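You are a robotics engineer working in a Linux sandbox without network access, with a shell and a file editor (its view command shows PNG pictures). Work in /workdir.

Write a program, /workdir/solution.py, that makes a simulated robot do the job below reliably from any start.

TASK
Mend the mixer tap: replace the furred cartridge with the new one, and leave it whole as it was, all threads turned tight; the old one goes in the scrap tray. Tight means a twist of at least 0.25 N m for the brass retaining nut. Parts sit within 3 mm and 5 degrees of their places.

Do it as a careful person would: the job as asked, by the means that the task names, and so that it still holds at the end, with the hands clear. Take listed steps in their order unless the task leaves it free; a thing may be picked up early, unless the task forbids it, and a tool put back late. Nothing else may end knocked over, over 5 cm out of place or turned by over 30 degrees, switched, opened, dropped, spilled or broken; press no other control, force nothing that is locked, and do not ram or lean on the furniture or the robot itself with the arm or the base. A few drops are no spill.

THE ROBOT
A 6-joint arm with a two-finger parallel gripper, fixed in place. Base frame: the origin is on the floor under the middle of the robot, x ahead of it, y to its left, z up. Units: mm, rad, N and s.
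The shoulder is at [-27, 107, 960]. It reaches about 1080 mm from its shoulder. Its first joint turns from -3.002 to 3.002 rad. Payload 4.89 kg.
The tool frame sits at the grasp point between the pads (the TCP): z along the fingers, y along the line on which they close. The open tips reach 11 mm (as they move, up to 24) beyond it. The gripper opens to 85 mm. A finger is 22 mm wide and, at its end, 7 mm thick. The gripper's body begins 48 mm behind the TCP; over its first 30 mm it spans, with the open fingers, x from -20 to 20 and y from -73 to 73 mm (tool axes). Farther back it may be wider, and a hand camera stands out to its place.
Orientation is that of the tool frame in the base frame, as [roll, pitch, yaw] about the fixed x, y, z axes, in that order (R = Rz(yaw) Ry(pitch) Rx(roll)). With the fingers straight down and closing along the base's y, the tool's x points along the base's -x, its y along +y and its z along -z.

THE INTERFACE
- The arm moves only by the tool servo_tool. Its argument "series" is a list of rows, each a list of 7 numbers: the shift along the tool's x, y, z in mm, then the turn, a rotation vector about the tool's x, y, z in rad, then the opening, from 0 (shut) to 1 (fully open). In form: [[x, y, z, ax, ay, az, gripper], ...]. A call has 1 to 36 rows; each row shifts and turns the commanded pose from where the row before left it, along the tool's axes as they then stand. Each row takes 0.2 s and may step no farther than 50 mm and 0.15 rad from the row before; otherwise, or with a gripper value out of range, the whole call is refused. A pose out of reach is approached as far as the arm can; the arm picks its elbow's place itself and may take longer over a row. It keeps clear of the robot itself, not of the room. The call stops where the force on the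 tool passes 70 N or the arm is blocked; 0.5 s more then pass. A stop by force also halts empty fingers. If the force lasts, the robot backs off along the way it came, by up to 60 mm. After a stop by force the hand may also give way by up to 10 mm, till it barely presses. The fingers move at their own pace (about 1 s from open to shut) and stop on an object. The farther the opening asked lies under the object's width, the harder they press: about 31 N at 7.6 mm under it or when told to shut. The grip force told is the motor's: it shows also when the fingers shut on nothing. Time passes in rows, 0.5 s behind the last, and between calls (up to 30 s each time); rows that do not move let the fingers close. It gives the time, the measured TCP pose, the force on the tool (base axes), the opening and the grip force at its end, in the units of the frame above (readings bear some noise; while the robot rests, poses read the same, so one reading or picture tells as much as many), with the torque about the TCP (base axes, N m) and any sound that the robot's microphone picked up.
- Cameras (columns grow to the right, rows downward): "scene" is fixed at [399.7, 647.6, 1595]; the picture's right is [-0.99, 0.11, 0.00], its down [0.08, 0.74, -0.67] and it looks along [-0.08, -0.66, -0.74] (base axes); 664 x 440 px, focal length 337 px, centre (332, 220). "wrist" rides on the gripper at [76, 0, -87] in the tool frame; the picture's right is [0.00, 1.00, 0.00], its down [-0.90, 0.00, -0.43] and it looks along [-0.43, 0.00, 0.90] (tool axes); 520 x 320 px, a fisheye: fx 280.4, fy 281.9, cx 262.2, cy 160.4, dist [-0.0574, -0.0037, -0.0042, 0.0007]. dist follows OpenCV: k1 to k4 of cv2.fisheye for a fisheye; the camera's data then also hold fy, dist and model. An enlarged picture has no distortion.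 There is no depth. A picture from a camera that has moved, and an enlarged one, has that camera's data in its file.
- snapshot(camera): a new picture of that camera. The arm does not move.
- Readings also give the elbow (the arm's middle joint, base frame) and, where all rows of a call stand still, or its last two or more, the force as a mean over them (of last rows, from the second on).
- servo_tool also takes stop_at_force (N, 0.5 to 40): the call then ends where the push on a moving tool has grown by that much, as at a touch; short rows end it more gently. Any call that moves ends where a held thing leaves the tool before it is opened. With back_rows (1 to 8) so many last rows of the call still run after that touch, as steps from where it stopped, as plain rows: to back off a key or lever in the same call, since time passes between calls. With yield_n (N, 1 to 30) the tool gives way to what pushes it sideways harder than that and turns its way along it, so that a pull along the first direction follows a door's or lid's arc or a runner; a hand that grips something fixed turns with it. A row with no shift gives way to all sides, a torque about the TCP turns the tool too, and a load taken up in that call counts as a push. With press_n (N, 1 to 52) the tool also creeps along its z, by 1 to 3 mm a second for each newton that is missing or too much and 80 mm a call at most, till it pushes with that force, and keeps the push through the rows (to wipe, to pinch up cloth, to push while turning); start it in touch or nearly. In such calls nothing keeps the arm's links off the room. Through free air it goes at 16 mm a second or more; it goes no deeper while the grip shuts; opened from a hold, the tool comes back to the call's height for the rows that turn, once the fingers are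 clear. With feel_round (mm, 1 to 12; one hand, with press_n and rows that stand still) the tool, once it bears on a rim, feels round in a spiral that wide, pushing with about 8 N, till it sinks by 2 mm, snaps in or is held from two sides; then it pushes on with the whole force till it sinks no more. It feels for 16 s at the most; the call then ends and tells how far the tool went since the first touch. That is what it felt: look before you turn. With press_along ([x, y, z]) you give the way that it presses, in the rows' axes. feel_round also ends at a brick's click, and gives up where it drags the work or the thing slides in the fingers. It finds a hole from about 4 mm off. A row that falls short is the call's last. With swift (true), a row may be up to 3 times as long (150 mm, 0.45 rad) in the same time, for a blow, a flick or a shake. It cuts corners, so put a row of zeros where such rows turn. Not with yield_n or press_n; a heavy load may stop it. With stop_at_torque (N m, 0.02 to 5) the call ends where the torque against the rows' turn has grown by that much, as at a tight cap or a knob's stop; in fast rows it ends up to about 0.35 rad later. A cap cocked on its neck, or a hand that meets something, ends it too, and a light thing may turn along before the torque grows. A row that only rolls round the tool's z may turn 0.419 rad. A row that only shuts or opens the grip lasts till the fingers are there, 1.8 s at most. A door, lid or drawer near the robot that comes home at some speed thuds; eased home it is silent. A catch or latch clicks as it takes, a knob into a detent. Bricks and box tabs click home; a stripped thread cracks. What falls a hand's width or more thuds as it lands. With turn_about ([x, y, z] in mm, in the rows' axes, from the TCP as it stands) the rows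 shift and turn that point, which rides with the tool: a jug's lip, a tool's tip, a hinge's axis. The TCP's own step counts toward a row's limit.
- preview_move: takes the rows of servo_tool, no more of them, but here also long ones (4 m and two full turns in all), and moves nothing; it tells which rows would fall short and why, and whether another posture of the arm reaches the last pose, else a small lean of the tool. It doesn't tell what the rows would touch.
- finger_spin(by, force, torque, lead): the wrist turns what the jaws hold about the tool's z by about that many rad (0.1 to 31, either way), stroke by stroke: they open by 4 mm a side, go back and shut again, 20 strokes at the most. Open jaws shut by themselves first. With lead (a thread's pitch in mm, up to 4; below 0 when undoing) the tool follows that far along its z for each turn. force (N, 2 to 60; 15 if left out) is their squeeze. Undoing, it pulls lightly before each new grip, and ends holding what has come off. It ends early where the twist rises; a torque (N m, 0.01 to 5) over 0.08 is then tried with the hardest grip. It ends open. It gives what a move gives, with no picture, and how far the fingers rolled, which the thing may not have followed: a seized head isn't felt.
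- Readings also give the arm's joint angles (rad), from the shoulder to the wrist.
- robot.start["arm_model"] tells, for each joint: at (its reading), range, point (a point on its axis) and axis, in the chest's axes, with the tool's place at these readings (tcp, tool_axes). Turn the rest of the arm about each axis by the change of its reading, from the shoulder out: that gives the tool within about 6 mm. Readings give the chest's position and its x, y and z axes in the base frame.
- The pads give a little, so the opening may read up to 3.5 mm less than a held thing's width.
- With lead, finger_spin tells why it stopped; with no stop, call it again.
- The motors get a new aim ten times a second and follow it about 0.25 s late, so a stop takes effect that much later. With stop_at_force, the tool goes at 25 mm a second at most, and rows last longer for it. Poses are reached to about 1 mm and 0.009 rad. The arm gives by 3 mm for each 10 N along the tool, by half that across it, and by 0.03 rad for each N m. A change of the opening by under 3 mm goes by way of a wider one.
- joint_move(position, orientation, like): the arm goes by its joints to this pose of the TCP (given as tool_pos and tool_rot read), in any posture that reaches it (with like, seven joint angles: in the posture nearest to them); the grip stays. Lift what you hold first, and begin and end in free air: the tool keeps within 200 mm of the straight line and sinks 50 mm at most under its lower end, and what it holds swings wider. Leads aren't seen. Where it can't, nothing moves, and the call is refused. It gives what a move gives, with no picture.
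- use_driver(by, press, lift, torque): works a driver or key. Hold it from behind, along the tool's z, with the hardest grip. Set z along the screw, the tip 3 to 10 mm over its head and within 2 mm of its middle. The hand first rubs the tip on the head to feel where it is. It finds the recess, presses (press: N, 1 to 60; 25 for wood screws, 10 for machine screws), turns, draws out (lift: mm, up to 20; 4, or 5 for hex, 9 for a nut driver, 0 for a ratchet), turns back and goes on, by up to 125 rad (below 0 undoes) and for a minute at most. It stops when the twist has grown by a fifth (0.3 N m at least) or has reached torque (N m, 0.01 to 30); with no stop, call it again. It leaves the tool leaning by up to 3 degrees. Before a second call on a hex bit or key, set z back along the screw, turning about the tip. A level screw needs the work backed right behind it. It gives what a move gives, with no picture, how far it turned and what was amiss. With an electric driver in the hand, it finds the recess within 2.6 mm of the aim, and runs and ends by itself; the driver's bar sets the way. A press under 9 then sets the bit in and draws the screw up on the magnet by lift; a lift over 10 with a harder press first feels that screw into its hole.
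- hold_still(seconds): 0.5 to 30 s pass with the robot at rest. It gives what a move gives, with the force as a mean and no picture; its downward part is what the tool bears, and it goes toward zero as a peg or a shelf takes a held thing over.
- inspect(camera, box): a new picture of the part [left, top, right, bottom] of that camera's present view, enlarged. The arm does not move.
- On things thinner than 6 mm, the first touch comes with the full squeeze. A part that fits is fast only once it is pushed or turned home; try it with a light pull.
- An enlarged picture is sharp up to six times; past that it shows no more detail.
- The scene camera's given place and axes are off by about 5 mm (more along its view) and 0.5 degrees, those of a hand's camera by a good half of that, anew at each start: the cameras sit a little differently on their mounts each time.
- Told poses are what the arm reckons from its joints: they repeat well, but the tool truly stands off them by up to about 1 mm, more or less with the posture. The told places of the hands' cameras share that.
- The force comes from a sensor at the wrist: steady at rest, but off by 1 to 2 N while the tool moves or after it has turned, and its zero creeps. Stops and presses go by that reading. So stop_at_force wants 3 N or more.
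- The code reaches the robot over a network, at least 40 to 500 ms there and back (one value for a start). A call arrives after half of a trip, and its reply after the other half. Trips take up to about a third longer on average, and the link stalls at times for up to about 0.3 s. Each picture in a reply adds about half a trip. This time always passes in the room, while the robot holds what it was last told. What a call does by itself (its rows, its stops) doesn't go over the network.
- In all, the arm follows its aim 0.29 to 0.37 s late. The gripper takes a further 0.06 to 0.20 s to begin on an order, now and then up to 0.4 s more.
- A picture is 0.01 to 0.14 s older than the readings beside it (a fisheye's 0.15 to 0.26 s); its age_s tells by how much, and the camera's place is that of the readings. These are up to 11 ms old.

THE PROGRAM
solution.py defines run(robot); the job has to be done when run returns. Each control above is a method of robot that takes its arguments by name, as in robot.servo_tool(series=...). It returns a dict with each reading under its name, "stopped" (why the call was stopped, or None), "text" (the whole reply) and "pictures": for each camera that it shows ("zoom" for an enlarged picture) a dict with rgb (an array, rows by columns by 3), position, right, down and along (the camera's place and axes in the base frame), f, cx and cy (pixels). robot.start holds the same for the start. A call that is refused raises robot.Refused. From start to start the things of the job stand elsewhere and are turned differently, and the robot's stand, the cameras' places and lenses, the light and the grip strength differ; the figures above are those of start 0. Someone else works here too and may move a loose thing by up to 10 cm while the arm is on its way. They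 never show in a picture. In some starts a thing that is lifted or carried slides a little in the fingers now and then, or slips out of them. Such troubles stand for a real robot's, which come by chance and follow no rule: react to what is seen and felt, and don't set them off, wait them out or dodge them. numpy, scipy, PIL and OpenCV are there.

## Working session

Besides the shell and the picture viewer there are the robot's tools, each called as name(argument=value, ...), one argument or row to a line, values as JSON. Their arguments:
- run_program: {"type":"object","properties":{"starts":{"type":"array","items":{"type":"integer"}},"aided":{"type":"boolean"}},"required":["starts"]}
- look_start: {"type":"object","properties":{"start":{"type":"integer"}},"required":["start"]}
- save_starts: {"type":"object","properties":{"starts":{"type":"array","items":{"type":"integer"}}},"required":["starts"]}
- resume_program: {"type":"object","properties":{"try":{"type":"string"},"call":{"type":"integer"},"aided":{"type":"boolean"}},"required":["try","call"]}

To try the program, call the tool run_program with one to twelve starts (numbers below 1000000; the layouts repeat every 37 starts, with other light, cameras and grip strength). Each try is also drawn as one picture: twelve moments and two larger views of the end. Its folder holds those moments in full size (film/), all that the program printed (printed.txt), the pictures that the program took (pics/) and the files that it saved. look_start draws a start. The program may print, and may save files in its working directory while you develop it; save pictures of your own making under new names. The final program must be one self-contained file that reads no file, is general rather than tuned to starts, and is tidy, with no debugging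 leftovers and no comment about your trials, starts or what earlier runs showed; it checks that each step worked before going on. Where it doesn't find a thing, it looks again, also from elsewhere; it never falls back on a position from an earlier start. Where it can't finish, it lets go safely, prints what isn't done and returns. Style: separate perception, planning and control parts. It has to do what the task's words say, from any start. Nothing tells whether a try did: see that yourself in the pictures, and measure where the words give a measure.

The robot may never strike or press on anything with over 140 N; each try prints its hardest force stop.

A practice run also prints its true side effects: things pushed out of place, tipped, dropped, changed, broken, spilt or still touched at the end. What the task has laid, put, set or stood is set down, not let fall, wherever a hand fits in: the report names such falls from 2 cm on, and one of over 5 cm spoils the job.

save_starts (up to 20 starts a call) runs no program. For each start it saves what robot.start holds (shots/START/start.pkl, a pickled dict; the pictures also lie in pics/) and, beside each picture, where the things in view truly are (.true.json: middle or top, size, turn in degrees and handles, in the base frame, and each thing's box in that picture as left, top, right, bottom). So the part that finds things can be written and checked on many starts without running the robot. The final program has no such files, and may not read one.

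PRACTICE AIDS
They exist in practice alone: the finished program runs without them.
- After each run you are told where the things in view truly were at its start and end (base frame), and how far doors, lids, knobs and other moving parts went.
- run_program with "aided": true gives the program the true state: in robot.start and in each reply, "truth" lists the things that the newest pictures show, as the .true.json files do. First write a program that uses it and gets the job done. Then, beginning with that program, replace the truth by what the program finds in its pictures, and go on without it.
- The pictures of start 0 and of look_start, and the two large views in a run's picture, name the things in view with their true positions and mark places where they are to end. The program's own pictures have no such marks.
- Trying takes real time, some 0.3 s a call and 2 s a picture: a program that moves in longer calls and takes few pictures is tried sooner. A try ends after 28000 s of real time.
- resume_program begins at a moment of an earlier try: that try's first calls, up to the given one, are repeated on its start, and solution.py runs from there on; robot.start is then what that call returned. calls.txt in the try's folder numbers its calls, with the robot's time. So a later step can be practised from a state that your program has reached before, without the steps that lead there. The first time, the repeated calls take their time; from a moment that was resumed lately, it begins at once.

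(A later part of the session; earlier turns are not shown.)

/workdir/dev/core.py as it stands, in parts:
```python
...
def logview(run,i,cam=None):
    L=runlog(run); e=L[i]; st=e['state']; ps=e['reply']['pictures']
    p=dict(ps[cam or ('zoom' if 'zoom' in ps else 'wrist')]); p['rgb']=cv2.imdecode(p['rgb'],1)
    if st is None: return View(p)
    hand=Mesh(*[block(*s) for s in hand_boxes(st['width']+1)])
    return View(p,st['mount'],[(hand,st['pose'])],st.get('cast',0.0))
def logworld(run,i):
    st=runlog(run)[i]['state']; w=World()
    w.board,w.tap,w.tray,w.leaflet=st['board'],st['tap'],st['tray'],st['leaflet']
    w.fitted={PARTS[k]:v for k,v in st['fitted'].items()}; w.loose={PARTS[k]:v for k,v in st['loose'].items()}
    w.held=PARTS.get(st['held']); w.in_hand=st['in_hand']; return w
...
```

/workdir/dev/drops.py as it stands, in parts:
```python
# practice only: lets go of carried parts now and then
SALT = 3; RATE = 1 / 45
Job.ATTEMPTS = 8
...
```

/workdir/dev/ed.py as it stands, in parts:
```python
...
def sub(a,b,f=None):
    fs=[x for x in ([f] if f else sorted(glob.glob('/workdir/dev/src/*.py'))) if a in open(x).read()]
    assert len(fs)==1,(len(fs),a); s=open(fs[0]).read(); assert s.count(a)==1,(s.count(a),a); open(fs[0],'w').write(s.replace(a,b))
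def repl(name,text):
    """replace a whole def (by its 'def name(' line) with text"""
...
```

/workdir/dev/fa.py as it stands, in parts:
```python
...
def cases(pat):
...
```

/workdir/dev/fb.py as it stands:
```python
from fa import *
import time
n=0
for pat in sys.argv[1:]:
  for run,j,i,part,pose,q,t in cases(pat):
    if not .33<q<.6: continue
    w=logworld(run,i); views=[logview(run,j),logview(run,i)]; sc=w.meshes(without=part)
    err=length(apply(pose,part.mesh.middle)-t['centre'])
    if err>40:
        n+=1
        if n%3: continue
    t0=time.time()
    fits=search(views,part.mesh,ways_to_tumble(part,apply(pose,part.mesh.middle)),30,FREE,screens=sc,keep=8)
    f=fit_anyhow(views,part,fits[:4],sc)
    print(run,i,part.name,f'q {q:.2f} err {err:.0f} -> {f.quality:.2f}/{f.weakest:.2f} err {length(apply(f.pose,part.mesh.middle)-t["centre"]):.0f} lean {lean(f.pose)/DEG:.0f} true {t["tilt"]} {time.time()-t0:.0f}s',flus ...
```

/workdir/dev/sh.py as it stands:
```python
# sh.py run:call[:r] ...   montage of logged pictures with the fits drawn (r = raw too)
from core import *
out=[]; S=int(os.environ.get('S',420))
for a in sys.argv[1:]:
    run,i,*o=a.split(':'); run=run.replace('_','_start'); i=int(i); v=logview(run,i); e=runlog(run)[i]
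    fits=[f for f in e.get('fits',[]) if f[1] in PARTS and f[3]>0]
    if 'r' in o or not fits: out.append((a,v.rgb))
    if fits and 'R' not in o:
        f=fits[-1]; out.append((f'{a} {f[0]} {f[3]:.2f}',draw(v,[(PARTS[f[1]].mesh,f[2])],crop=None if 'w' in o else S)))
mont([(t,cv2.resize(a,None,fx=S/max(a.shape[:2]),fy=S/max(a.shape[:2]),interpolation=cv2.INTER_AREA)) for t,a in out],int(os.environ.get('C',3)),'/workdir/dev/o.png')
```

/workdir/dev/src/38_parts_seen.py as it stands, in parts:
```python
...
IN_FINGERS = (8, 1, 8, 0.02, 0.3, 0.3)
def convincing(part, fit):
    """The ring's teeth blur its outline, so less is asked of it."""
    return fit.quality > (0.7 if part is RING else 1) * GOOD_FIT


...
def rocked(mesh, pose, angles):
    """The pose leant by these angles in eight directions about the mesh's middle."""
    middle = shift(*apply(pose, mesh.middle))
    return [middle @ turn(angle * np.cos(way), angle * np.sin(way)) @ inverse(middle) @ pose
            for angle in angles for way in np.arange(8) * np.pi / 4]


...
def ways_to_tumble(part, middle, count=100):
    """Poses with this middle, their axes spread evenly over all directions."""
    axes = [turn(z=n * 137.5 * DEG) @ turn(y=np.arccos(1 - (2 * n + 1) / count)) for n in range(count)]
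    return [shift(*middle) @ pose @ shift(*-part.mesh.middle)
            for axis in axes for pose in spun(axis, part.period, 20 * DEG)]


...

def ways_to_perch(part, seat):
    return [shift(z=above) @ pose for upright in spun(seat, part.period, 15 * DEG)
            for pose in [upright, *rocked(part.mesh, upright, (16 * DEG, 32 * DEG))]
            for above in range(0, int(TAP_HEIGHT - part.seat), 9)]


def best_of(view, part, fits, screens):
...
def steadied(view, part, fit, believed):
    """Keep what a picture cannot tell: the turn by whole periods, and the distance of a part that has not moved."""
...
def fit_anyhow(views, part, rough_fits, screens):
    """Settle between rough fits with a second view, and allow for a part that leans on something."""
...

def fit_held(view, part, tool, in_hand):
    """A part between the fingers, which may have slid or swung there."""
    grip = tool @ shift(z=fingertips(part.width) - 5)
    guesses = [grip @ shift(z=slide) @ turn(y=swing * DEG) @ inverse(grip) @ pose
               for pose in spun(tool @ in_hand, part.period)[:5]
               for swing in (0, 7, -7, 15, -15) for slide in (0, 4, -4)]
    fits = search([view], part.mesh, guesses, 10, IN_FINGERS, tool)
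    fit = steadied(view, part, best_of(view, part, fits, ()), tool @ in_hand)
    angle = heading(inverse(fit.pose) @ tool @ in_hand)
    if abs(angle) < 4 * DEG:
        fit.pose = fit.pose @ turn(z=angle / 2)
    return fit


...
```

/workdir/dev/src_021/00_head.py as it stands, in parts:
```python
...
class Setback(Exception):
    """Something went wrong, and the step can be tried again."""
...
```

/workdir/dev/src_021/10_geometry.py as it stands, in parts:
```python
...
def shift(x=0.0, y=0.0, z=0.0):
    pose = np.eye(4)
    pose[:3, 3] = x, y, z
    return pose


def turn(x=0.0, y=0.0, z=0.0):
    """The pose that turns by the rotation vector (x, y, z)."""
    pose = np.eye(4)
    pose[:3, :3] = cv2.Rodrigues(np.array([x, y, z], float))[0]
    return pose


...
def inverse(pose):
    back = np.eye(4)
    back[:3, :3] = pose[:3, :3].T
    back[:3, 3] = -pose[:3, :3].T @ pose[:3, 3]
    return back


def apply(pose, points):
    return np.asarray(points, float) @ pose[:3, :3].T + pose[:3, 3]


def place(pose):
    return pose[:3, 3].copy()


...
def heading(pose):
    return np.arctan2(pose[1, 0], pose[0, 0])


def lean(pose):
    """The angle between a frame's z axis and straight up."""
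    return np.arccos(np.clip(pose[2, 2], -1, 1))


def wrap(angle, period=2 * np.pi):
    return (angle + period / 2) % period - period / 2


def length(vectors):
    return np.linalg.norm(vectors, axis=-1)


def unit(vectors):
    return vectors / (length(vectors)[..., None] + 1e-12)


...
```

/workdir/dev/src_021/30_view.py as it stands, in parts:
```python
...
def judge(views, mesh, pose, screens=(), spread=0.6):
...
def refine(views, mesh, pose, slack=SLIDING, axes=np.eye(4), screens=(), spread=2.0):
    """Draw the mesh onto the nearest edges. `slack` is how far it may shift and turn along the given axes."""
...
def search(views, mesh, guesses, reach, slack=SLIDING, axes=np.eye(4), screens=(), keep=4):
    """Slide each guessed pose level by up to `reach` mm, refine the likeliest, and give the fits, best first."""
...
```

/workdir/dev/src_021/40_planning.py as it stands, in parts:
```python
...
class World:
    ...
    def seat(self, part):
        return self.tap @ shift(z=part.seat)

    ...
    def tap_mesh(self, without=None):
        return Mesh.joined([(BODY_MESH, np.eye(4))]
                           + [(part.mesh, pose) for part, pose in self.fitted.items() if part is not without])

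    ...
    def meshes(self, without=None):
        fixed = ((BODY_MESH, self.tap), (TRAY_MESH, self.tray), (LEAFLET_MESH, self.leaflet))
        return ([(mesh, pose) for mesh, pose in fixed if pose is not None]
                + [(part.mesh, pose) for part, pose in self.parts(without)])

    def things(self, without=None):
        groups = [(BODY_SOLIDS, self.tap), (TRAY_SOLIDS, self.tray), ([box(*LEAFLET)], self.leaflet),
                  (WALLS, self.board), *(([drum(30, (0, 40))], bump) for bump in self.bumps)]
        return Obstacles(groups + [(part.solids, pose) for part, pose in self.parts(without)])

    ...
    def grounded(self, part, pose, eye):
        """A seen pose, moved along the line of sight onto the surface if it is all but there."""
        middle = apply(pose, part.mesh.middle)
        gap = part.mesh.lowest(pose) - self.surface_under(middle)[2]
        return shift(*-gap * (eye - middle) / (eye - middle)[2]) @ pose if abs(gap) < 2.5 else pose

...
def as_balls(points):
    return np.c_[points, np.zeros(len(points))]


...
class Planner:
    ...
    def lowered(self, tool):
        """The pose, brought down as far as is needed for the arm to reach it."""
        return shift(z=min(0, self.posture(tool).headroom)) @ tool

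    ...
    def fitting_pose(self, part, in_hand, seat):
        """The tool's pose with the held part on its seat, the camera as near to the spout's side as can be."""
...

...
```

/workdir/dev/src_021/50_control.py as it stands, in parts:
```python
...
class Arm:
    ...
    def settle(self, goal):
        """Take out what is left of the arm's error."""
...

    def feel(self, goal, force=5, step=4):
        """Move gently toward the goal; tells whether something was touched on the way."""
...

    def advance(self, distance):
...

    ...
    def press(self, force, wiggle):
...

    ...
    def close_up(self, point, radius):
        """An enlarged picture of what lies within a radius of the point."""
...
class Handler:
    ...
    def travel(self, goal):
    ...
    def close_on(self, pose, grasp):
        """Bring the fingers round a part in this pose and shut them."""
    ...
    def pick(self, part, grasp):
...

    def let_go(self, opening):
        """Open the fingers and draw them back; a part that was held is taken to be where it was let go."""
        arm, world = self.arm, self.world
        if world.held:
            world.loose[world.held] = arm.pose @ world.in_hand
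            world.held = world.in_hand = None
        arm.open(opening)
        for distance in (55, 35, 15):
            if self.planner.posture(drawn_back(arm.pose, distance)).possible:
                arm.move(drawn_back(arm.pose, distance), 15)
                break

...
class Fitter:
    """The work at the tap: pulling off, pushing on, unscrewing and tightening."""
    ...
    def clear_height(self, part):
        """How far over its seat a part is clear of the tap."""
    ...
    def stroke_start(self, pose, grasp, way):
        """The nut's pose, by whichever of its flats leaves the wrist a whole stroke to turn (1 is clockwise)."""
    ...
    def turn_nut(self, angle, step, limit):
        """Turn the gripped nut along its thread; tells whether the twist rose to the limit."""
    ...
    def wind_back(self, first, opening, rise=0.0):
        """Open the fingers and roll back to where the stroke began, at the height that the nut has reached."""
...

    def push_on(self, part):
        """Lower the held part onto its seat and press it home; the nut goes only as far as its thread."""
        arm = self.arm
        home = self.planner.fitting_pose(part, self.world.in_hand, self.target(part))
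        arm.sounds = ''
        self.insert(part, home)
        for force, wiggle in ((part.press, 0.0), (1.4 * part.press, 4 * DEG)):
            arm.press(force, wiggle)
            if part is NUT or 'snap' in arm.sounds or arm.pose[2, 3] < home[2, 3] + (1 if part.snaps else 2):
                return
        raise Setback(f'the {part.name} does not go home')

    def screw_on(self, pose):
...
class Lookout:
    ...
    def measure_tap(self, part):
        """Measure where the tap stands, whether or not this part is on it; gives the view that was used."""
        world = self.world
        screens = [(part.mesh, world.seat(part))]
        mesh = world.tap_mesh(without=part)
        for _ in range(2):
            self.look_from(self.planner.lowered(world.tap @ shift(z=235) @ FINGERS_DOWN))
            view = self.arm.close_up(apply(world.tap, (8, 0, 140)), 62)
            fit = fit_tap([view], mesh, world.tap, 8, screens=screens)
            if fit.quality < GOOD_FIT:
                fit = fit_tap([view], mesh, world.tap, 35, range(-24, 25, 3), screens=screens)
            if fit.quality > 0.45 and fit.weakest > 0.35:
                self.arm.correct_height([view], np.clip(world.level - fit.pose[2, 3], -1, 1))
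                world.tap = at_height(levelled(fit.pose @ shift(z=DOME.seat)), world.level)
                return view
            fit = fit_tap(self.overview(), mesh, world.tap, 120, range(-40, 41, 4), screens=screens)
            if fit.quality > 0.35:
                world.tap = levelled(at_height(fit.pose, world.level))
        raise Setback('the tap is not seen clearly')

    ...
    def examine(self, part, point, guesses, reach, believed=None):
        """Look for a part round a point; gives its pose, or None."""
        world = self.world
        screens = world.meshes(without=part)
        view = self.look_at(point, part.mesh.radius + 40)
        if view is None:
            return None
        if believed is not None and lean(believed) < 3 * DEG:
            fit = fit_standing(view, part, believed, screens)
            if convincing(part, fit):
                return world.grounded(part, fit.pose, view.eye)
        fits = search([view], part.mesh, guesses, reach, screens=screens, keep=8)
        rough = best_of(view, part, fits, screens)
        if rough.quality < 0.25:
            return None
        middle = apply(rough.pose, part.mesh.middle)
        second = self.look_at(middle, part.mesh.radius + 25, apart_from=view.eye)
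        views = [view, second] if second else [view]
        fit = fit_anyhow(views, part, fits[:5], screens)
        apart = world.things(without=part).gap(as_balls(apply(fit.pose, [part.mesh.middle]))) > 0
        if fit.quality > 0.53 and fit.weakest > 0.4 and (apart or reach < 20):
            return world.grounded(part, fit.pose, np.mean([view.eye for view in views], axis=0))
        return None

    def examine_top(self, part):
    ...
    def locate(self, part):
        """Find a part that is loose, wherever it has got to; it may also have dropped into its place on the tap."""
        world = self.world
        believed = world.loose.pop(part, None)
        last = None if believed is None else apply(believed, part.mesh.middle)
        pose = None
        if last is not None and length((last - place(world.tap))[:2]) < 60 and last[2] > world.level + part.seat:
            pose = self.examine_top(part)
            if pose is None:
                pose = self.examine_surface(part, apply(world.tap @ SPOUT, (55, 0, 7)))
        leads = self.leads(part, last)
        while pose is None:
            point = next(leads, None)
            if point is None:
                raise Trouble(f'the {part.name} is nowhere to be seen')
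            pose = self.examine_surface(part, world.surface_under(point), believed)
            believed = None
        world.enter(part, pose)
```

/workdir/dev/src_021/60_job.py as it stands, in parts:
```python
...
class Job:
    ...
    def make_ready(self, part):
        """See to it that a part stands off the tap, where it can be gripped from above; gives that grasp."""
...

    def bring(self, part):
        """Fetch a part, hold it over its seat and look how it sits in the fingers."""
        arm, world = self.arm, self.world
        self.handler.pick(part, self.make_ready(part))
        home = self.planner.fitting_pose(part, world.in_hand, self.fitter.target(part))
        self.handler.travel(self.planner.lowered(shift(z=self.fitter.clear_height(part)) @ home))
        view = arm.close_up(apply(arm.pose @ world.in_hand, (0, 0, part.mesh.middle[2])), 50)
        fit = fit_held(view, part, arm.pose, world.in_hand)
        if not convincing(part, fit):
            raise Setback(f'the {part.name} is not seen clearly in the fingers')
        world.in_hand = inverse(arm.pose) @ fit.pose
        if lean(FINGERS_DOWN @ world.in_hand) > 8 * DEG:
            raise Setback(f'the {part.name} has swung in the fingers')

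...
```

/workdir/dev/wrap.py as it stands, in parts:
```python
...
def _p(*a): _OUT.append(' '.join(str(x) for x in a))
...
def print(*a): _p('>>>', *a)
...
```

```bash
cd /workdir/dev; cat > p.py <<'E'
from ed import *
sub('def fit_held(view, part, tool, in_hand):','def fit_held(view, part, tool, in_hand, screens):')
sub('''    fits = search([view], part.mesh, guesses, 10, IN_FINGERS, tool)
    fit = steadied(view, part, best_of(view, part, fits, ()), tool @ in_hand)''','''    fits = search([view], part.mesh, guesses, 10, IN_FINGERS, tool, screens)
    fit = steadied(view, part, best_of(view, part, fits, screens), tool @ in_hand)''')
sub('''    def let_go(self, opening):''','''    def look_in_hand(self):
        """The held part's pose in the tool's frame as the camera shows it now, or None."""
        arm, world, part = self.arm, self.world, self.world.held
        view = arm.close_up(apply(arm.pose @ world.in_hand, (0, 0, part.mesh.middle[2])), 50)
        fit = fit_held(view, part, arm.pose, world.in_hand, [(world.tap_mesh(), world.tap)])
        return inverse(arm.pose) @ fit.pose if convincing(part, fit) else None

    def let_go(self, opening):''')
repl('bring','''
    def bring(self, part):
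        """Fetch a part, hold it over its seat and look how it sits in the fingers."""
        self.handler.pick(part, self.make_ready(part))
        self.handler.travel(self.planner.lowered(shift(z=self.fitter.clear_height(part)) @ self.fitter.home(part)))
        in_hand = self.handler.look_in_hand()
        if in_hand is None:
            raise Setback(f'the {part.name} is not seen clearly in the fingers')
        self.world.in_hand = in_hand
        if lean(FINGERS_DOWN @ in_hand) > 8 * DEG:
            raise Setback(f'the {part.name} has swung in the fingers')
''')
repl('target','''
    def home(self, part):
        """The tool pose that has the held part on its seat. The lever meets the spindle's play halfway."""
        twist = self.WIND_UP if part is NUT else 0.0
        if part is LEVER:
            twist = wrap(heading(self.world.fitted[NEW]), NEW.period) / 2
        return self.planner.fitting_pose(part, self.world.in_hand, self.world.seat(part) @ turn(z=twist))
''')
repl('unscrew','''
    def comes_off(self):
        """Try with a light pull whether the gripped nut is free of its thread."""
        height = self.arm.pose[2, 3]
        self.arm.advance(-3)
        if self.arm.pose[2, 3] > height + 1.2:
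            return True
        self.arm.advance(3)
        return False

    def unscrew(self, pose, grasp):
        pose = self.stroke_start(pose, grasp, -1)
        self.handler.close_on(pose, grasp)
        lead = THREAD_PITCH * self.STROKE / (2 * np.pi)
        left = THREAD_PITCH * THREAD_TURNS - (pose[2, 3] - self.world.seat(NUT)[2, 3])
        for stroke in range(1, 10):
            self.arm.advance(-1)
            if left < 1.5 and self.comes_off():
                return
            turns = [(self.STROKE / 2, 0.2, 0.4)] * 2
            if stroke == 1:
                turns[:1] = (2 * self.WIND_UP, 0.06, 0.6), (self.STROKE / 2 - 2 * self.WIND_UP, 0.2, 0.4)
            if any(self.turn_nut(-angle, step, limit) for angle, step, limit in turns):
                raise Setback('the nut does not turn')
            if stroke * lead > left - 1 and self.comes_off():
                return
            self.wind_back(pose @ grasp.in_part, grasp.opening, min(stroke * lead, left))
        raise Setback('the nut does not come off')
''')
repl('insert','''
    def sunk_to(self, part, height):
        """Whether the held part is down to this height over its seat. If it seems not, look whether it has slid."""
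        arm, world = self.arm, self.world
        level = world.seat(part)[2, 3] + height
        if (arm.pose @ world.in_hand)[2, 3] > level:
            in_hand = self.handler.look_in_hand()
            if in_hand is not None and length(place(in_hand) - place(world.in_hand)) > 1.5:
                world.in_hand = in_hand
        return (arm.pose @ world.in_hand)[2, 3] <= level

    def insert(self, part):
        """Feel for the way into the close fit: wherever the part catches, lift it and try a little aside."""
        arm = self.arm
        if arm.feel(shift(z=part.entry + 5) @ self.home(part)):
            raise Setback(f'the {part.name} met something over the tap')
        for x, y, twist in self.FEELING:
            trial = self.home(part) @ shift(x, y) @ turn(z=twist * DEG)
            arm.settle(shift(z=part.entry + 3.5) @ trial)
            arm.feel(shift(z=-3) @ trial, force=4.5, step=0.8)
            if self.sunk_to(part, 0.7 * part.entry):
                return
            arm.advance(-3)
        raise Setback(f'the {part.name} does not find its way in')
''')
repl('push_on','''
    def push_on(self, part):
        """Lower the held part onto its seat and press it home; the nut goes only as far as its thread."""
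        arm = self.arm
        arm.sounds = ''
        self.insert(part)
        for force, wiggle in ((part.press, 0.0), (1.4 * part.press, 4 * DEG)):
            arm.press(force, wiggle)
            if part is NUT or 'snap' in arm.sounds or self.sunk_to(part, 1 if part.snaps else 2):
                return
        raise Setback(f'the {part.name} does not go home')
''')
sub('''        fit = fit_anyhow(views, part, fits[:5], screens)
        apart = world.things(without=part).gap(as_balls(apply(fit.pose, [part.mesh.middle]))) > 0
        if fit.quality > 0.53 and fit.weakest > 0.4 and (apart or reach < 20):
            return world.grounded(part, fit.pose, np.mean([view.eye for view in views], axis=0))
        return None
''','''        pose = recognise(views, part, fits[:5], screens)
        if pose is None or reach > 20 and world.things(without=part).gap(as_balls(apply(pose, [part.mesh.middle]))) < 0:
            return None
        return world.grounded(part, pose, np.mean([view.eye for view in views], axis=0))
''')
sub('''def ways_to_perch(part, seat):''','''def recognise(views, part, rough_fits, screens):
    """The pose of a part in any attitude, or None. The more attitudes were tried, the more is asked of the fit."""
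    fit = fit_anyhow(views, part, rough_fits, screens)
    if fit.quality > 0.3 and fit.weakest < 0.55:
        guesses = ways_to_tumble(part, apply(fit.pose, part.mesh.middle))
        tumbled = fit_anyhow(views, part, search(views, part.mesh, guesses, 45, FREE, screens=screens, keep=8)[:4], screens)
        if tumbled.weakest > 0.6:
            return tumbled.pose
    return fit.pose if fit.quality > 0.53 and fit.weakest > 0.4 else None


def ways_to_perch(part, seat):''')
sub("length((last - place(world.tap))[:2]) < 60 and","length((last - place(world.tap))[:2]) < 120 and")
E
python p.py; grep -n "def " src/38_parts_seen.py; grep -h "fit_tap" ../runs/0{17,18,19,21}*/trace.txt | python -c "
import sys,re,numpy as np
v=np.array([[float(x) for x in re.search(r'q=([\d.]+)/([\d.]+) seen=(\d+)',l).groups()] for l in sys.stdin]); v=v[v[:,2]<1400]; print(len(v)); print(v[np.argsort(v[:,0])][:30].tolist())"; sed -i 's/,30,FREE/,45,FREE/; s/if not .33<q<.6: continue/if not .33<q<.6 or "cart" not in part.name: continue/' fb.py; OMP_NUM_THREADS=1 python fb.py 021_start12 018_start27
```

```text
1:def align_marks(view, part, pose):
3:    def darkness(option):
24:def convincing(part, fit):
29:def on_axis(part, pose):
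34:def well_seated(part, pose):
40:def spun(pose, period, step=7.5 * DEG):
45:def rocked(mesh, pose, angles):
52:def resting(mesh, attitude, point):
58:def ways_to_tumble(part, middle, count=100):
65:def ways_to_lie(part, point):
72:def recognise(views, part, rough_fits, screens):
83:def ways_to_perch(part, seat):
89:def best_of(view, part, fits, screens):
101:def steadied(view, part, fit, believed):
113:def fit_standing(view, part, pose, screens):
119:def fit_anyhow(views, part, rough_fits, screens):
132:def fit_held(view, part, tool, in_hand, screens):
146:def fit_on_tap(view, part, seat, screens):
154:def fit_tap(views, mesh, pose, reach, turns=(0,), heights=(0,), slack=SLIDING, screens=()):
021_start12 180 new cartridge q 0.49 err 38 -> 0.51/0.48 err 38 lean 111 true 71 9s
018_start27 216 new cartridge q 0.37 err 36 -> 0.37/0.34 err 37 lean 91 true 89 9sTraceback (most recent call last):
  File "<string>", line 3, in <module>
    v=np.array([[float(x) for x in re.search(r'q=([\d.]+)/([\d.]+) seen=(\d+)',l).groups()] for l in sys.stdin]); v=v[v[:,2]<1400]; print(len(v)); print(v[np.argsort(v[:,0])][:30].tolist())
                                   ^^^^^^^^^^^^^^^^^^^^^^^^^^^^^^^^^^^^^^^^^^^^^^^^^^^^^
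AttributeError: 'NoneType' object has no attribute 'groups'
```

```bash
cd /workdir/dev; grep -h "fit_tap" ../runs/0{19,21}*/trace.txt | python -c "
import sys,re,numpy as np
v=np.array([[float(x) for x in re.search(r'q=([\d.]+)/(-?[\d.]+) seen=(\d+)',l).groups()] for l in sys.stdin]); v=v[v[:,2]<1400]; print(len(v)); print(v[np.argsort(v[:,0])][:16].tolist())"; grep -h "fit_tap" ../runs/0{17,18}*/trace.txt | python -c "
import sys,re,numpy as np
v=np.array([[float(x) for x in re.search(r'q=([\d.]+).* seen=(\d+)',l).groups()] for l in sys.stdin]); v=v[v[:,1]<1400]; print(len(v)); print(v[np.argsort(v[:,0])][:16].tolist())"; S=380 C=4 python sh.py 021_12:178:r 021_12:180:r 018_27:214:r 018_27:216:r
```

```text
275
[[0.43, 0.36, 1012.0], [0.45, 0.37, 1119.0], [0.51, 0.43, 1092.0], [0.51, 0.43, 1092.0], [0.71, 0.67, 985.0], [0.71, 0.7, 951.0], [0.72, 0.66, 962.0], [0.72, 0.65, 1030.0], [0.73, 0.65, 1127.0], [0.73, 0.68, 987.0], [0.73, 0.67, 1133.0], [0.73, 0.68, 1001.0], [0.73, 0.68, 991.0], [0.73, 0.64, 988.0], [0.73, 0.69, 990.0], [0.73, 0.69, 987.0]]
251
[[0.7, 910.0], [0.71, 955.0], [0.71, 974.0], [0.71, 985.0], [0.72, 1000.0], [0.72, 948.0], [0.72, 993.0], [0.72, 997.0], [0.72, 1116.0], [0.72, 983.0], [0.73, 1120.0], [0.73, 987.0], [0.73, 990.0], [0.73, 992.0], [0.73, 999.0], [0.73, 987.0]]
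```

View /workdir/dev/o.png

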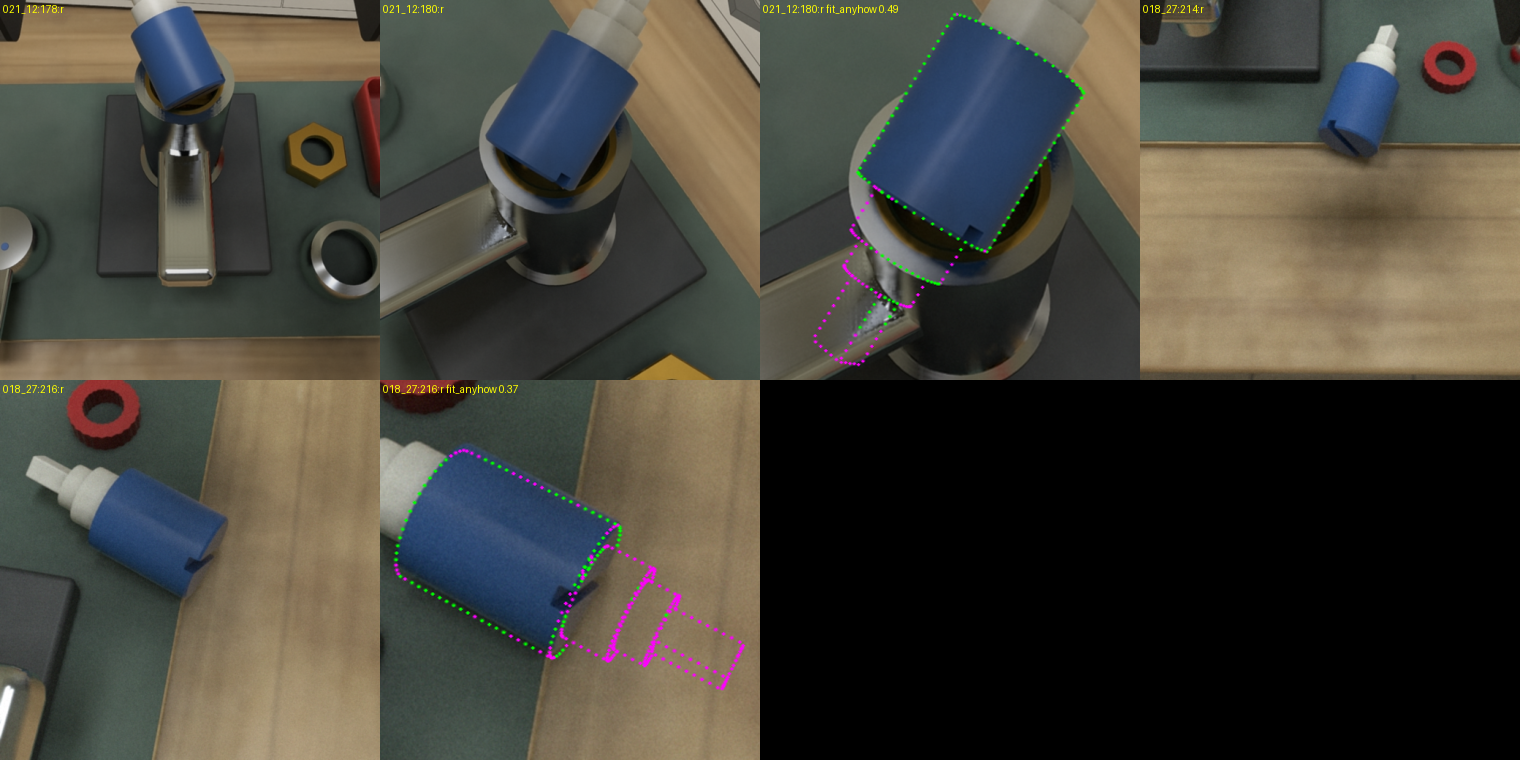

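```bash
cd /workdir/dev; cat > p.py <<'E'
from ed import *
import subprocess
repl('recognise','')
repl('fit_anyhow','''
def fit_anyhow(views, part, rough_fits, screens):
    """Settle between rough fits with a second view; the part may lie the other way round or lean on something."""
    def best():
        return max(fits, key=lambda fit: fit.evidence).pose

    def refined(poses, spread):
        return [refine(views, part.mesh, pose, FREE, screens=screens, spread=spread) for pose in poses]

    fits = refined([fit.pose for fit in rough_fits], 3)
    fits += refined([best() @ shift(z=sum(part.band)) @ ON_HEAD], 3)
    for angles in ((12 * DEG, 24 * DEG), (6 * DEG,)):
        sight = unit(views[0].eye - apply(best(), part.mesh.middle))
        guesses = [shift(*sight * nearer) @ pose for pose in [best(), *rocked(part.mesh, best(), angles)]
                   for nearer in (-6, 0, 6)]
        guesses.sort(key=lambda pose: -judge(views, part.mesh, pose, screens, spread=1.5).evidence)
        fits += refined(guesses[:3], 2)
    return best_of(views[0], part, fits, screens)


def recognise(views, part, rough_fits, screens):
    """The pose of a part in any attitude, or None. The more attitudes are tried, the more is asked of the fit."""
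    fit = fit_anyhow(views, part, rough_fits, screens)
    if fit.quality > 0.3 and fit.weakest < 0.55:
        guesses = ways_to_tumble(part, apply(fit.pose, part.mesh.middle))
        rough_fits = search(views, part.mesh, guesses, 40, FREE, screens=screens, keep=8)
        tumbled = fit_anyhow(views, part, rough_fits[:4], screens)
        if tumbled.weakest > 0.6:
            return tumbled.pose
    return fit.pose if fit.quality > 0.53 and fit.weakest > 0.4 else None
''')
sub('''            if fit.quality > 0.45 and fit.weakest > 0.35:''','''            if fit.quality > 0.55 and fit.weakest > 0.48:''')
E
python p.py; grep -n "^GOOD_FIT" src/*; cat > fb.py <<'E'
from fa import *
for pat in sys.argv[1:]:
  for run,j,i,part,pose,q,t in cases(pat):
    if not .33<q<.6 or "cart" not in part.name: continue
    w=logworld(run,i); views=[logview(run,j),logview(run,i)]; sc=w.meshes(without=part)
    f=fit_anyhow(views,part,[Fit(pose)],sc)
    print(run,i,part.name,f'q {q:.2f} -> {f.quality:.2f}/{f.weakest:.2f} err {length(apply(f.pose,part.mesh.middle)-t["centre"]):.0f} lean {lean(f.pose)/DEG:.0f} true {t["tilt"]}',flush=True)
E
OMP_NUM_THREADS=1 python fb.py 021_start12 018_start27 021_start26; grep -l "q=0.51/0.43" ../runs/0{19,21}*/trace.txt; grep -h -B3 -A3 "q=0.51/0.43" ../runs/0{19,21}*/trace.txt | cut -c1-160
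```

```text
src/38_parts_seen.py:19:GOOD_FIT = 0.58
021_start12 180 new cartridge q 0.49 -> 0.80/0.77 err 2 lean 70 true 71
018_start27 216 new cartridge q 0.37 -> 0.66/0.57 err 1 lean 90 true 89
021_start26 204 furred cartridge q 0.46 -> 0.46/0.39 err 27 lean 103 true 76
021_start26 250 furred cartridge q 0.35 -> 0.35/0.29 err 145 lean 92 true 76
021_start26 266 furred cartridge q 0.44 -> 0.28/0.22 err 129 lean 91 true 76
../runs/021_start26/trace.txt
[187] look_from/travel n1  t=420.7 p=[803.7, -316.7, 917.0] F=[-0.8, -1.9, 1.7] Tz=0.03 w=85.3 j6=-0.134   
[188] look_from/travel n5  t=422.7 p=[815.1, -426.5, 983.5] F=[-0.7, -1.5, 2.2] Tz=0.02 w=85.3 j6=-0.234   
[189] measure_tap/close_up inspect
  * fit_tap -> Fit([ 815.3 -426.1  748.8] b[1.9 0.4 0.1] h19.7 l0.1 q=0.51/0.43 seen=1092) 0.2s
  * fit_tap -> Fit([ 815.3 -426.1  748.8] b[1.9 0.4 0.1] h19.7 l0.1 q=0.51/0.43 seen=1092) 0.5s
  * fit_on_tap furred cartridge -> Fit([ 815.6 -426.1  846.8] b[ 1.7  0.1 98.1] h-65.2 l0.3 q=0.76/0.75 seen=388) 1.0s
  * check_tap furred cartridge -> [-0.3  0.1 98.1] r[  0.    0.4 -85. ] 1.8s
[190] close_on/travel n12  t=428.1 p=[814.8, -426.3, 954.1] F=[-1.6, -4.4, 4.8] Tz=0.04 w=51.3 j6=1.257   
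```

```bash
cd /workdir/dev; sed -i 's/^SALT = 3/SALT = 4/' drops.py; cat > peek.py <<'E'

_sunk = Fitter.sunk_to
def _sunk_to(self, part, height):
    h = self.handler.look_in_hand(); w = self.world
    _p('PEEK', part.name, round((self.arm.pose @ w.in_hand)[2, 3] - w.seat(part)[2, 3], 1), None if h is None else place(h) - place(w.in_hand))
    return _sunk(self, part, height)
Fitter.sunk_to = _sunk_to
E
cat drops.py peek.py > both.py; cat mk.sh; ./mk.sh both.py
```

```text
#!/bin/bash
# mk.sh clean | mk.sh [extra files]
cd /workdir/dev
if [ "$1" = clean ]; then cat src/*.py > ../solution.py; else cat src/*.py wrap.py "$@" > ../solution.py; fi
python -c "import sys; sys.path.insert(0,'/workdir'); sys.dont_write_bytecode=True; import solution" && wc -l ../solution.py
2221 ../solution.py
```

run_program(
  starts=[33,26,4,12,11,2,34,14,20,25,29,30],
  aided=true,
)

```text
start 33: the program ran to its end; ended at 1069 s after 511 calls; force stops 0; side effects: none; picture: runs/028_start33/film.png
truly, at the start (base frame, mm): new cartridge middle [735.0, 219.0, 789.0], turned 106.0 degrees; chrome dome cover middle [830.0, 375.0, 888.0], turned -90.0 degrees; tap lever middle [804.0, 375.0, 923.0], turned -90.0 degrees; scrap tray top [845.0, 180.0, 753.0], turned -90.0 degrees
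truly, at the end (base frame, mm): chrome dome cover middle [830.0, 374.0, 888.0], turned -135.0 degrees; tap lever middle [805.0, 374.0, 923.0], turned -90.0 degrees; furred cartridge middle [846.0, 179.0, 793.0], turned -91.0 degrees; scrap tray top [845.0, 180.0, 753.0], turned -90.0 degrees; scrap tray middle [845.0, 180.0, 764.0], turned -90.0 degrees; mixer tap body middle [807.0, 374.0, 812.0], turned -90.0 degrees; tap repair work board middle [805.0, 375.0, 744.0], turned -90.0 degrees; mixer tap leaflet middle [1104.0, 347.0, 873.0], turned -98.0 degrees
DROP 62 limiter ring [  75. -200.   75.]
The nut was tightened to 0.55 N m.
DROP 361 dome [  7.  18. 222.]
DROP 440 limiter ring [  76. -180.  206.]
DROP 479 lever [  64. -120.   47.]
calls 512 cpu 145

start 26: the program ran to its end; ended at 681 s after 283 calls; force stops 0; side effects: none; picture: runs/028_start26/film.png
truly, at the start (base frame, mm): new cartridge middle [710.0, -313.0, 780.0], turned 120.0 degrees; chrome dome cover middle [817.0, -427.0, 888.0], turned -135.0 degrees; tap lever middle [799.0, -409.0, 923.0], turned -135.0 degrees; scrap tray top [712.0, -525.0, 753.0], turned -78.0 degrees
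truly, at the end (base frame, mm): new cartridge middle [710.0, -313.0, 780.0], turned 120.0 degrees; brass retaining nut middle [679.0, -430.0, 758.0], turned 45.0 degrees; chrome dome cover middle [900.0, -238.0, 762.0], turned -134.0 degrees; tap lever middle [843.0, -270.0, 770.0], turned -135.0 degrees; furred cartridge middle [1023.0, -481.0, 758.0], turned -59.0 degrees; mixer tap leaflet middle [1008.0, -620.0, 873.0], turned -149.0 degrees; mixer tap body middle [800.0, -410.0, 812.0], turned -135.0 degrees; tap repair work board middle [799.0, -410.0, 744.0], turned -135.0 degrees; scrap tray middle [711.0, -525.0, 764.0], turned -78.0 degrees; parcel work board middle [856.0, -466.0, 602.0], turned -135.0 degrees
DROP 59 limiter ring [ -0.  -0. 220.]
DROP 95 dome [  86. -220.  203.]
DROP 146 retaining nut [ -1.  -0. 202.]
DROP 181 furred cartridge [  3.  71. 199.]
DROP 232 furred cartridge [ -56. -150.  164.]
Setback (put the furred cartridge in the scrap tray): the furred cartridge lies where the hand cannot get at it.
Setback (put the furred cartridge in the scrap tray): the furred cartridge lies where the hand cannot get at it.
Setback (put the furred cartridge in the scrap tray): the furred cartridge lies where the hand cannot get at it.
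Setback (put the furred cartridge in the scrap tray): the furred cartridge lies where the hand cannot get at it.
Setback (put the furred cartridge in the scrap tray): the furred cartridge lies where the hand cannot get at it.
Stopped: it went wrong too often. Not done: put the furred cartridge in the scrap tray; fit the new cartridge; fit the retaining nut; fit the dome; fit the limiter ring; fit the lever; see that the furred cartridge is still in the tray.
calls 284 cpu 148

start 4: the program ran to its end; ended at 987 s after 507 calls; force stops 0; side effects: none; picture: runs/028_start4/film.png
truly, at the start (base frame, mm): new cartridge middle [562.0, -284.0, 758.0], turned 50.0 degrees; chrome dome cover middle [817.0, -286.0, 888.0], turned -135.0 degrees; tap lever middle [799.0, -268.0, 923.0], turned -135.0 degrees; scrap tray top [690.0, -435.0, 753.0], turned -135.0 degrees
truly, at the end (base frame, mm): chrome dome cover middle [818.0, -286.0, 888.0], turned -26.0 degrees; tap lever middle [800.0, -267.0, 923.0], turned -136.0 degrees; furred cartridge middle [689.0, -435.0, 793.0], turned 45.0 degrees; scrap tray top [689.0, -435.0, 753.0], turned -135.0 degrees; scrap tray middle [689.0, -435.0, 764.0], turned -135.0 degrees; mixer tap leaflet middle [914.0, -497.0, 873.0], turned -130.0 degrees; mixer tap body middle [801.0, -269.0, 812.0], turned -135.0 degrees; tap repair work board middle [800.0, -268.0, 744.0], turned -135.0 degrees
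DROP 77 limiter ring [ 28. -73. 215.]
DROP 99 dome [  95. -221.   91.]
DROP 155 retaining nut [   5. -210.   94.]
DROP 170 retaining nut [ -10. -220.  129.]
DROP 240 furred cartridge [-18. 197. 188.]
DROP 289 furred cartridge [ 89. 110.  53.]
The nut was tightened to 0.51 N m.
calls 508 cpu 121

start 12: the program ran to its end; ended at 1097 s after 510 calls; force stops 0; side effects: none; picture: runs/028_start12/film.png
truly, at the start (base frame, mm): new cartridge middle [644.0, -380.0, 789.0], turned -65.0 degrees; chrome dome cover middle [852.0, -322.0, 888.0], turned -135.0 degrees; tap lever middle [834.0, -304.0, 923.0], turned -135.0 degrees; scrap tray top [725.0, -470.0, 753.0], turned -135.0 degrees
truly, at the end (base frame, mm): chrome dome cover middle [853.0, -322.0, 888.0], turned 33.0 degrees; tap lever middle [835.0, -303.0, 923.0], turned -136.0 degrees; furred cartridge middle [725.0, -469.0, 793.0], turned -135.0 degrees; scrap tray top [725.0, -470.0, 753.0], turned -135.0 degrees; scrap tray middle [725.0, -470.0, 764.0], turned -135.0 degrees; mixer tap body middle [836.0, -305.0, 812.0], turned -135.0 degrees; tap repair work board middle [835.0, -304.0, 744.0], turned -135.0 degrees; mixer tap leaflet middle [1030.0, -498.0, 873.0], turned -139.0 degrees
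DROP 78 dome [  43. -111.  219.]
DROP 157 retaining nut [ -6. 100. 223.]
DROP 198 new cartridge [ 28.  50. 197.]
Setback (fit the new cartridge): the new cartridge lies where the hand cannot get at it.
DROP 224 new cartridge [ -30. -127.  130.]
The nut was tightened to 0.45 N m.
DROP 388 dome [  84. -220.  165.]
Setback (fit the dome): the dome does not go home.
calls 511 cpu 180

start 11: the program ran to its end; ended at 787 s after 355 calls; force stops 0; side effects: none; picture: runs/028_start11/film.png
truly, at the start (base frame, mm): new cartridge middle [613.0, -386.0, 789.0], turned -116.0 degrees; chrome dome cover middle [817.0, -357.0, 888.0], turned -135.0 degrees; tap lever middle [799.0, -339.0, 923.0], turned -135.0 degrees; scrap tray top [690.0, -505.0, 753.0], turned -135.0 degrees
truly, at the end (base frame, mm): chrome dome cover middle [819.0, -357.0, 888.0], turned 12.0 degrees; tap lever middle [801.0, -339.0, 923.0], turned -136.0 degrees; furred cartridge middle [691.0, -505.0, 793.0], turned -135.0 degrees; scrap tray top [690.0, -505.0, 753.0], turned -135.0 degrees; scrap tray middle [690.0, -505.0, 764.0], turned -135.0 degrees; mixer tap body middle [802.0, -341.0, 812.0], turned -135.0 degrees; tap repair work board middle [800.0, -339.0, 744.0], turned -135.0 degrees; mixer tap leaflet middle [988.0, -554.0, 873.0], turned -154.0 degrees
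The nut was tightened to 0.43 N m.
Setback (fit the dome): the fingers closed to 39 mm on a part of 54 mm.
DROP 301 limiter ring [ 73. 130. 194.]
calls 356 cpu 68

start 2: the program ran to its end; ended at 1041 s after 455 calls; force stops 0; side effects: none; picture: runs/028_start2/film.png
truly, at the start (base frame, mm): new cartridge middle [654.0, -186.0, 780.0], turned 110.0 degrees; chrome dome cover middle [530.0, -225.0, 888.0], turned -90.0 degrees; tap lever middle [504.0, -225.0, 923.0], turned -90.0 degrees; scrap tray top [545.0, -420.0, 753.0], turned -90.0 degrees; mixer tap body middle [506.0, -225.0, 812.0], turned -90.0 degrees; mixer tap leaflet middle [829.0, -236.0, 873.0], turned -97.0 degrees
truly, at the end (base frame, mm): chrome dome cover middle [530.0, -226.0, 888.0], turned 144.0 degrees; tap lever middle [504.0, -226.0, 923.0], turned -90.0 degrees; furred cartridge middle [545.0, -421.0, 793.0], turned -91.0 degrees; scrap tray top [545.0, -420.0, 753.0], turned -90.0 degrees; scrap tray middle [545.0, -420.0, 764.0], turned -90.0 degrees; mixer tap body middle [506.0, -226.0, 812.0], turned -90.0 degrees; tap repair work board middle [505.0, -225.0, 744.0], turned -90.0 degrees; mixer tap leaflet middle [829.0, -236.0, 873.0], turned -97.0 degrees
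DROP 75 dome [  46. -210.  214.]
DROP 124 retaining nut [ -0.  -0. 225.]
DROP 143 retaining nut [ -34. -199.  114.]
DROP 160 furred cartridge [  0.  -0. 197.]
DROP 211 new cartridge [-123.  -39.   73.]
The nut was tightened to 0.59 N m.
DROP 322 dome [ 20. -89. 219.]
Setback (fit the dome): the dome lies where the hand cannot get at it.
calls 456 cpu 192

start 34: the program ran to its end; ended at 1004 s after 447 calls; force stops 0; side effects: mixer worn was dropped, not set down; picture: runs/028_start34/film.png
truly, at the start (base frame, mm): new cartridge middle [722.0, 240.0, 789.0], turned -147.0 degrees; chrome dome cover middle [830.0, 375.0, 888.0], turned -90.0 degrees; tap lever middle [804.0, 375.0, 923.0], turned -90.0 degrees; scrap tray top [845.0, 180.0, 753.0], turned -90.0 degrees
truly, at the end (base frame, mm): chrome dome cover middle [830.0, 374.0, 888.0], turned 93.0 degrees; tap lever middle [805.0, 375.0, 923.0], turned -91.0 degrees; furred cartridge middle [845.0, 179.0, 793.0], turned -91.0 degrees; scrap tray top [845.0, 180.0, 753.0], turned -90.0 degrees; scrap tray middle [845.0, 180.0, 764.0], turned -90.0 degrees; mixer tap body middle [807.0, 374.0, 812.0], turned -90.0 degrees; tap repair work board middle [805.0, 375.0, 744.0], turned -90.0 degrees; mixer tap leaflet middle [1136.0, 411.0, 873.0], turned -90.0 degrees
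DROP 78 dome [ -0.   0. 223.]
DROP 163 furred cartridge [-17. 197. 197.]
DROP 175 furred cartridge [-17. 193.  96.]
DROP 206 new cartridge [108. 135.  87.]
DROP 225 new cartridge [ 36.  45. 195.]
The nut was tightened to 0.45 N m.
DROP 335 dome [  75. -210.   52.]
DROP 377 limiter ring [ 56. 121.  43.]
Setback (fit the limiter ring): the fingers closed to 17 mm on a part of 32 mm.
calls 448 cpu 123

start 14: the program ran to its end; ended at 1035 s after 505 calls; force stops 0; side effects: none; picture: runs/028_start14/film.png
truly, at the start (base frame, mm): new cartridge middle [600.0, -358.0, 789.0], turned 55.0 degrees; chrome dome cover middle [781.0, -321.0, 888.0], turned -135.0 degrees; tap lever middle [763.0, -303.0, 923.0], turned -135.0 degrees; scrap tray top [654.0, -470.0, 753.0], turned -135.0 degrees
truly, at the end (base frame, mm): chrome dome cover middle [781.0, -321.0, 888.0], turned -46.0 degrees; tap lever middle [763.0, -302.0, 923.0], turned -135.0 degrees; furred cartridge middle [655.0, -470.0, 793.0], turned -135.0 degrees; scrap tray top [654.0, -470.0, 753.0], turned -135.0 degrees; scrap tray middle [654.0, -470.0, 764.0], turned -135.0 degrees; mixer tap body middle [764.0, -304.0, 812.0], turned -135.0 degrees; mixer tap leaflet middle [913.0, -503.0, 873.0], turned -137.0 degrees; tap repair work board middle [764.0, -303.0, 744.0], turned -135.0 degrees
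DROP 42 lever [   5. -130.  224.]
The nut was tightened to 0.42 N m.
DROP 305 dome [  64. -119.   53.]
DROP 345 limiter ring [  0. -17. 219.]
DROP 395 limiter ring [  91. -123.   47.]
calls 506 cpu 118

start 20: the program ran to its end; ended at 652 s after 245 calls; force stops 0; side effects: mixer worn was dropped, not set down; picture: runs/028_start20/film.png
truly, at the start (base frame, mm): new cartridge middle [519.0, -261.0, 780.0], turned -13.0 degrees; chrome dome cover middle [781.0, -251.0, 888.0], turned -135.0 degrees; tap lever middle [763.0, -233.0, 923.0], turned -135.0 degrees; scrap tray top [654.0, -399.0, 753.0], turned -135.0 degrees
truly, at the end (base frame, mm): new cartridge middle [519.0, -261.0, 780.0], turned -13.0 degrees; heat limiter ring middle [635.0, -282.0, 754.0], turned -133.0 degrees; brass retaining nut middle [680.0, -292.0, 758.0], turned -97.0 degrees; chrome dome cover middle [905.0, -63.0, 762.0], turned -135.0 degrees; tap lever middle [859.0, -144.0, 770.0], turned -135.0 degrees; furred cartridge middle [646.0, -447.0, 789.0], turned -174.0 degrees; scrap tray top [653.0, -401.0, 753.0], turned -135.0 degrees; mixer tap body middle [765.0, -235.0, 812.0], turned -135.0 degrees; tap repair work board middle [764.0, -233.0, 744.0], turned -135.0 degrees; mixer tap leaflet middle [1021.0, -354.0, 873.0], turned -126.0 degrees
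DROP 137 retaining nut [ 56. 127. 224.]
DROP 153 furred cartridge [-17. 198. 196.]
Setback (put the furred cartridge in the scrap tray): the furred cartridge lies where the hand cannot get at it.
Setback (put the furred cartridge in the scrap tray): the furred cartridge lies where the hand cannot get at it.
Setback (put the furred cartridge in the scrap tray): the furred cartridge lies where the hand cannot get at it.
Setback (put the furred cartridge in the scrap tray): the furred cartridge lies where the hand cannot get at it.
Setback (put the furred cartridge in the scrap tray): the furred cartridge lies where the hand cannot get at it.
Setback (put the furred cartridge in the scrap tray): the furred cartridge lies where the hand cannot get at it.
Setback (put the furred cartridge in the scrap tray): the furred cartridge lies where the hand cannot get at it.
Stopped: it went wrong too often. Not done: put the furred cartridge in the scrap tray; fit the new cartridge; fit the retaining nut; fit the dome; fit the limiter ring; fit the lever; see that the furred cartridge is still in the tray.
calls 246 cpu 215

start 25: the program ran to its end; ended at 688 s after 142 calls; force stops 0; side effects: none; picture: runs/028_start25/film.png
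truly, at the start (base frame, mm): new cartridge middle [682.0, -392.0, 789.0], turned 71.0 degrees; chrome dome cover middle [852.0, -322.0, 888.0], turned -135.0 degrees; tap lever middle [834.0, -304.0, 923.0], turned -135.0 degrees; scrap tray top [793.0, -438.0, 753.0], turned 137.0 degrees
truly, at the end (base frame, mm): new cartridge middle [682.0, -392.0, 789.0], turned 71.0 degrees; heat limiter ring middle [852.0, -322.0, 906.0], turned -134.0 degrees; chrome dome cover middle [852.0, -322.0, 888.0], turned -135.0 degrees; tap lever middle [181.0, -85.0, 62.0], turned 93.0 degrees; furred cartridge middle [852.0, -322.0, 887.0], turned -135.0 degrees; scrap tray top [793.0, -438.0, 753.0], turned 137.0 degrees; scrap tray middle [793.0, -438.0, 764.0], turned 137.0 degrees; mixer tap body middle [835.0, -305.0, 812.0], turned -135.0 degrees; tap repair work board middle [834.0, -304.0, 744.0], turned -135.0 degrees; mixer tap leaflet middle [1035.0, -578.0, 873.0], turned -118.0 degrees
Stopped: the lever is nowhere to be seen. Not done: take off the lever; take off the limiter ring; take off the dome; take off the retaining nut; put the furred cartridge in the scrap tray; fit the new cartridge; fit the retaining nut; fit the dome; fit the limiter ring; fit the lever; see that the furred cartridge is still in the tray.
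calls 143 cpu 455

start 29: the program ran to its end; ended at 2019 s after 1002 calls; force stops 0; side effects: none; picture: runs/028_start29/film.png
truly, at the start (base frame, mm): new cartridge middle [775.0, -390.0, 789.0], turned 136.0 degrees; chrome dome cover middle [852.0, -321.0, 888.0], turned -135.0 degrees; tap lever middle [834.0, -303.0, 923.0], turned -135.0 degrees; scrap tray top [669.0, -411.0, 753.0], turned 135.0 degrees
truly, at the end (base frame, mm): new cartridge middle [770.0, -391.0, 789.0], turned 136.0 degrees; heat limiter ring middle [770.0, -466.0, 754.0], turned -134.0 degrees; brass retaining nut middle [947.0, -247.0, 758.0], turned 15.0 degrees; chrome dome cover middle [937.0, -129.0, 762.0], turned -136.0 degrees; tap lever middle [881.0, -167.0, 770.0], turned -134.0 degrees; furred cartridge middle [852.0, -321.0, 887.0], turned -135.0 degrees; scrap tray top [669.0, -411.0, 753.0], turned 135.0 degrees; mixer tap body middle [836.0, -305.0, 812.0], turned -135.0 degrees; tap repair work board middle [835.0, -304.0, 744.0], turned -135.0 degrees; mixer tap leaflet middle [1050.0, -567.0, 873.0], turned -141.0 degrees; scrap tray middle [669.0, -411.0, 764.0], turned 135.0 degrees
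DROP 64 limiter ring [-45. 160.  75.]
DROP 83 dome [  85. -221.  183.]
DROP 132 retaining nut [-11.  58. 220.]
DROP 181 retaining nut [ -10. -120.   77.]
Setback (take off the retaining nut): the retaining nut does not stay on its foot.
Setback (take off the retaining nut): the retaining nut does not stay on its foot.
Setback (take off the retaining nut): the retaining nut does not stay on its foot.
Setback (take off the retaining nut): the retaining nut does not stay on its foot.
Setback (take off the retaining nut): the retaining nut does not stay on its foot.
Setback (take off the retaining nut): the retaining nut does not stay on its foot.
Stopped: it went wrong too often. Not done: take off the retaining nut; put the furred cartridge in the scrap tray; fit the new cartridge; fit the retaining nut; fit the dome; fit the limiter ring; fit the lever; see that the furred cartridge is still in the tray.
calls 1003 cpu 133

start 30: the program ran to its end; ended at 754 s after 264 calls; force stops 0; side effects: mixer worn was dropped, not set down; picture: runs/028_start30/film.png
truly, at the start (base frame, mm): new cartridge middle [639.0, 213.0, 758.0], turned -84.0 degrees; chrome dome cover middle [830.0, 375.0, 888.0], turned -90.0 degrees; tap lever middle [804.0, 375.0, 923.0], turned -90.0 degrees; scrap tray top [844.0, 212.0, 753.0], turned -45.0 degrees
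truly, at the end (base frame, mm): new cartridge middle [745.0, 164.0, 789.0], turned -164.0 degrees; heat limiter ring middle [756.0, 494.0, 754.0], turned -90.0 degrees; brass retaining nut middle [744.0, 265.0, 758.0], turned -150.0 degrees; chrome dome cover middle [815.0, 505.0, 762.0], turned -90.0 degrees; tap lever middle [678.0, 594.0, 761.0], turned -133.0 degrees; furred cartridge middle [901.0, 278.0, 766.0], turned 123.0 degrees; scrap tray top [843.0, 211.0, 753.0], turned -44.0 degrees; mixer tap body middle [805.0, 375.0, 812.0], turned -90.0 degrees; scrap tray middle [843.0, 211.0, 764.0], turned -44.0 degrees; tap repair work board middle [805.0, 375.0, 744.0], turned -90.0 degrees; mixer tap leaflet middle [1121.0, 307.0, 873.0], turned -97.0 degrees
DROP 41 new cartridge [193. 161. 147.]
DROP 54 new cartridge [158. 158.  49.]
DROP 87 lever [ 46. -86. 225.]
DROP 211 furred cartridge [-10. 127. 198.]
Setback (put the furred cartridge in the scrap tray): the furred cartridge lies where the hand cannot get at it.
Setback (put the furred cartridge in the scrap tray): the furred cartridge lies where the hand cannot get at it.
Setback (put the furred cartridge in the scrap tray): the furred cartridge lies where the hand cannot get at it.
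Setback (put the furred cartridge in the scrap tray): the furred cartridge lies where the hand cannot get at it.
Setback (put the furred cartridge in the scrap tray): the furred cartridge lies where the hand cannot get at it.
Setback (put the furred cartridge in the scrap tray): the furred cartridge lies where the hand cannot get at it.
Setback (put the furred cartridge in the scrap tray): the furred cartridge lies where the hand cannot get at it.
Stopped: it went wrong too often. Not done: put the furred cartridge in the scrap tray; fit the new cartridge; fit the retaining nut; fit the dome; fit the limiter ring; fit the lever; see that the furred cartridge is still in the tray.
calls 265 cpu 236
```

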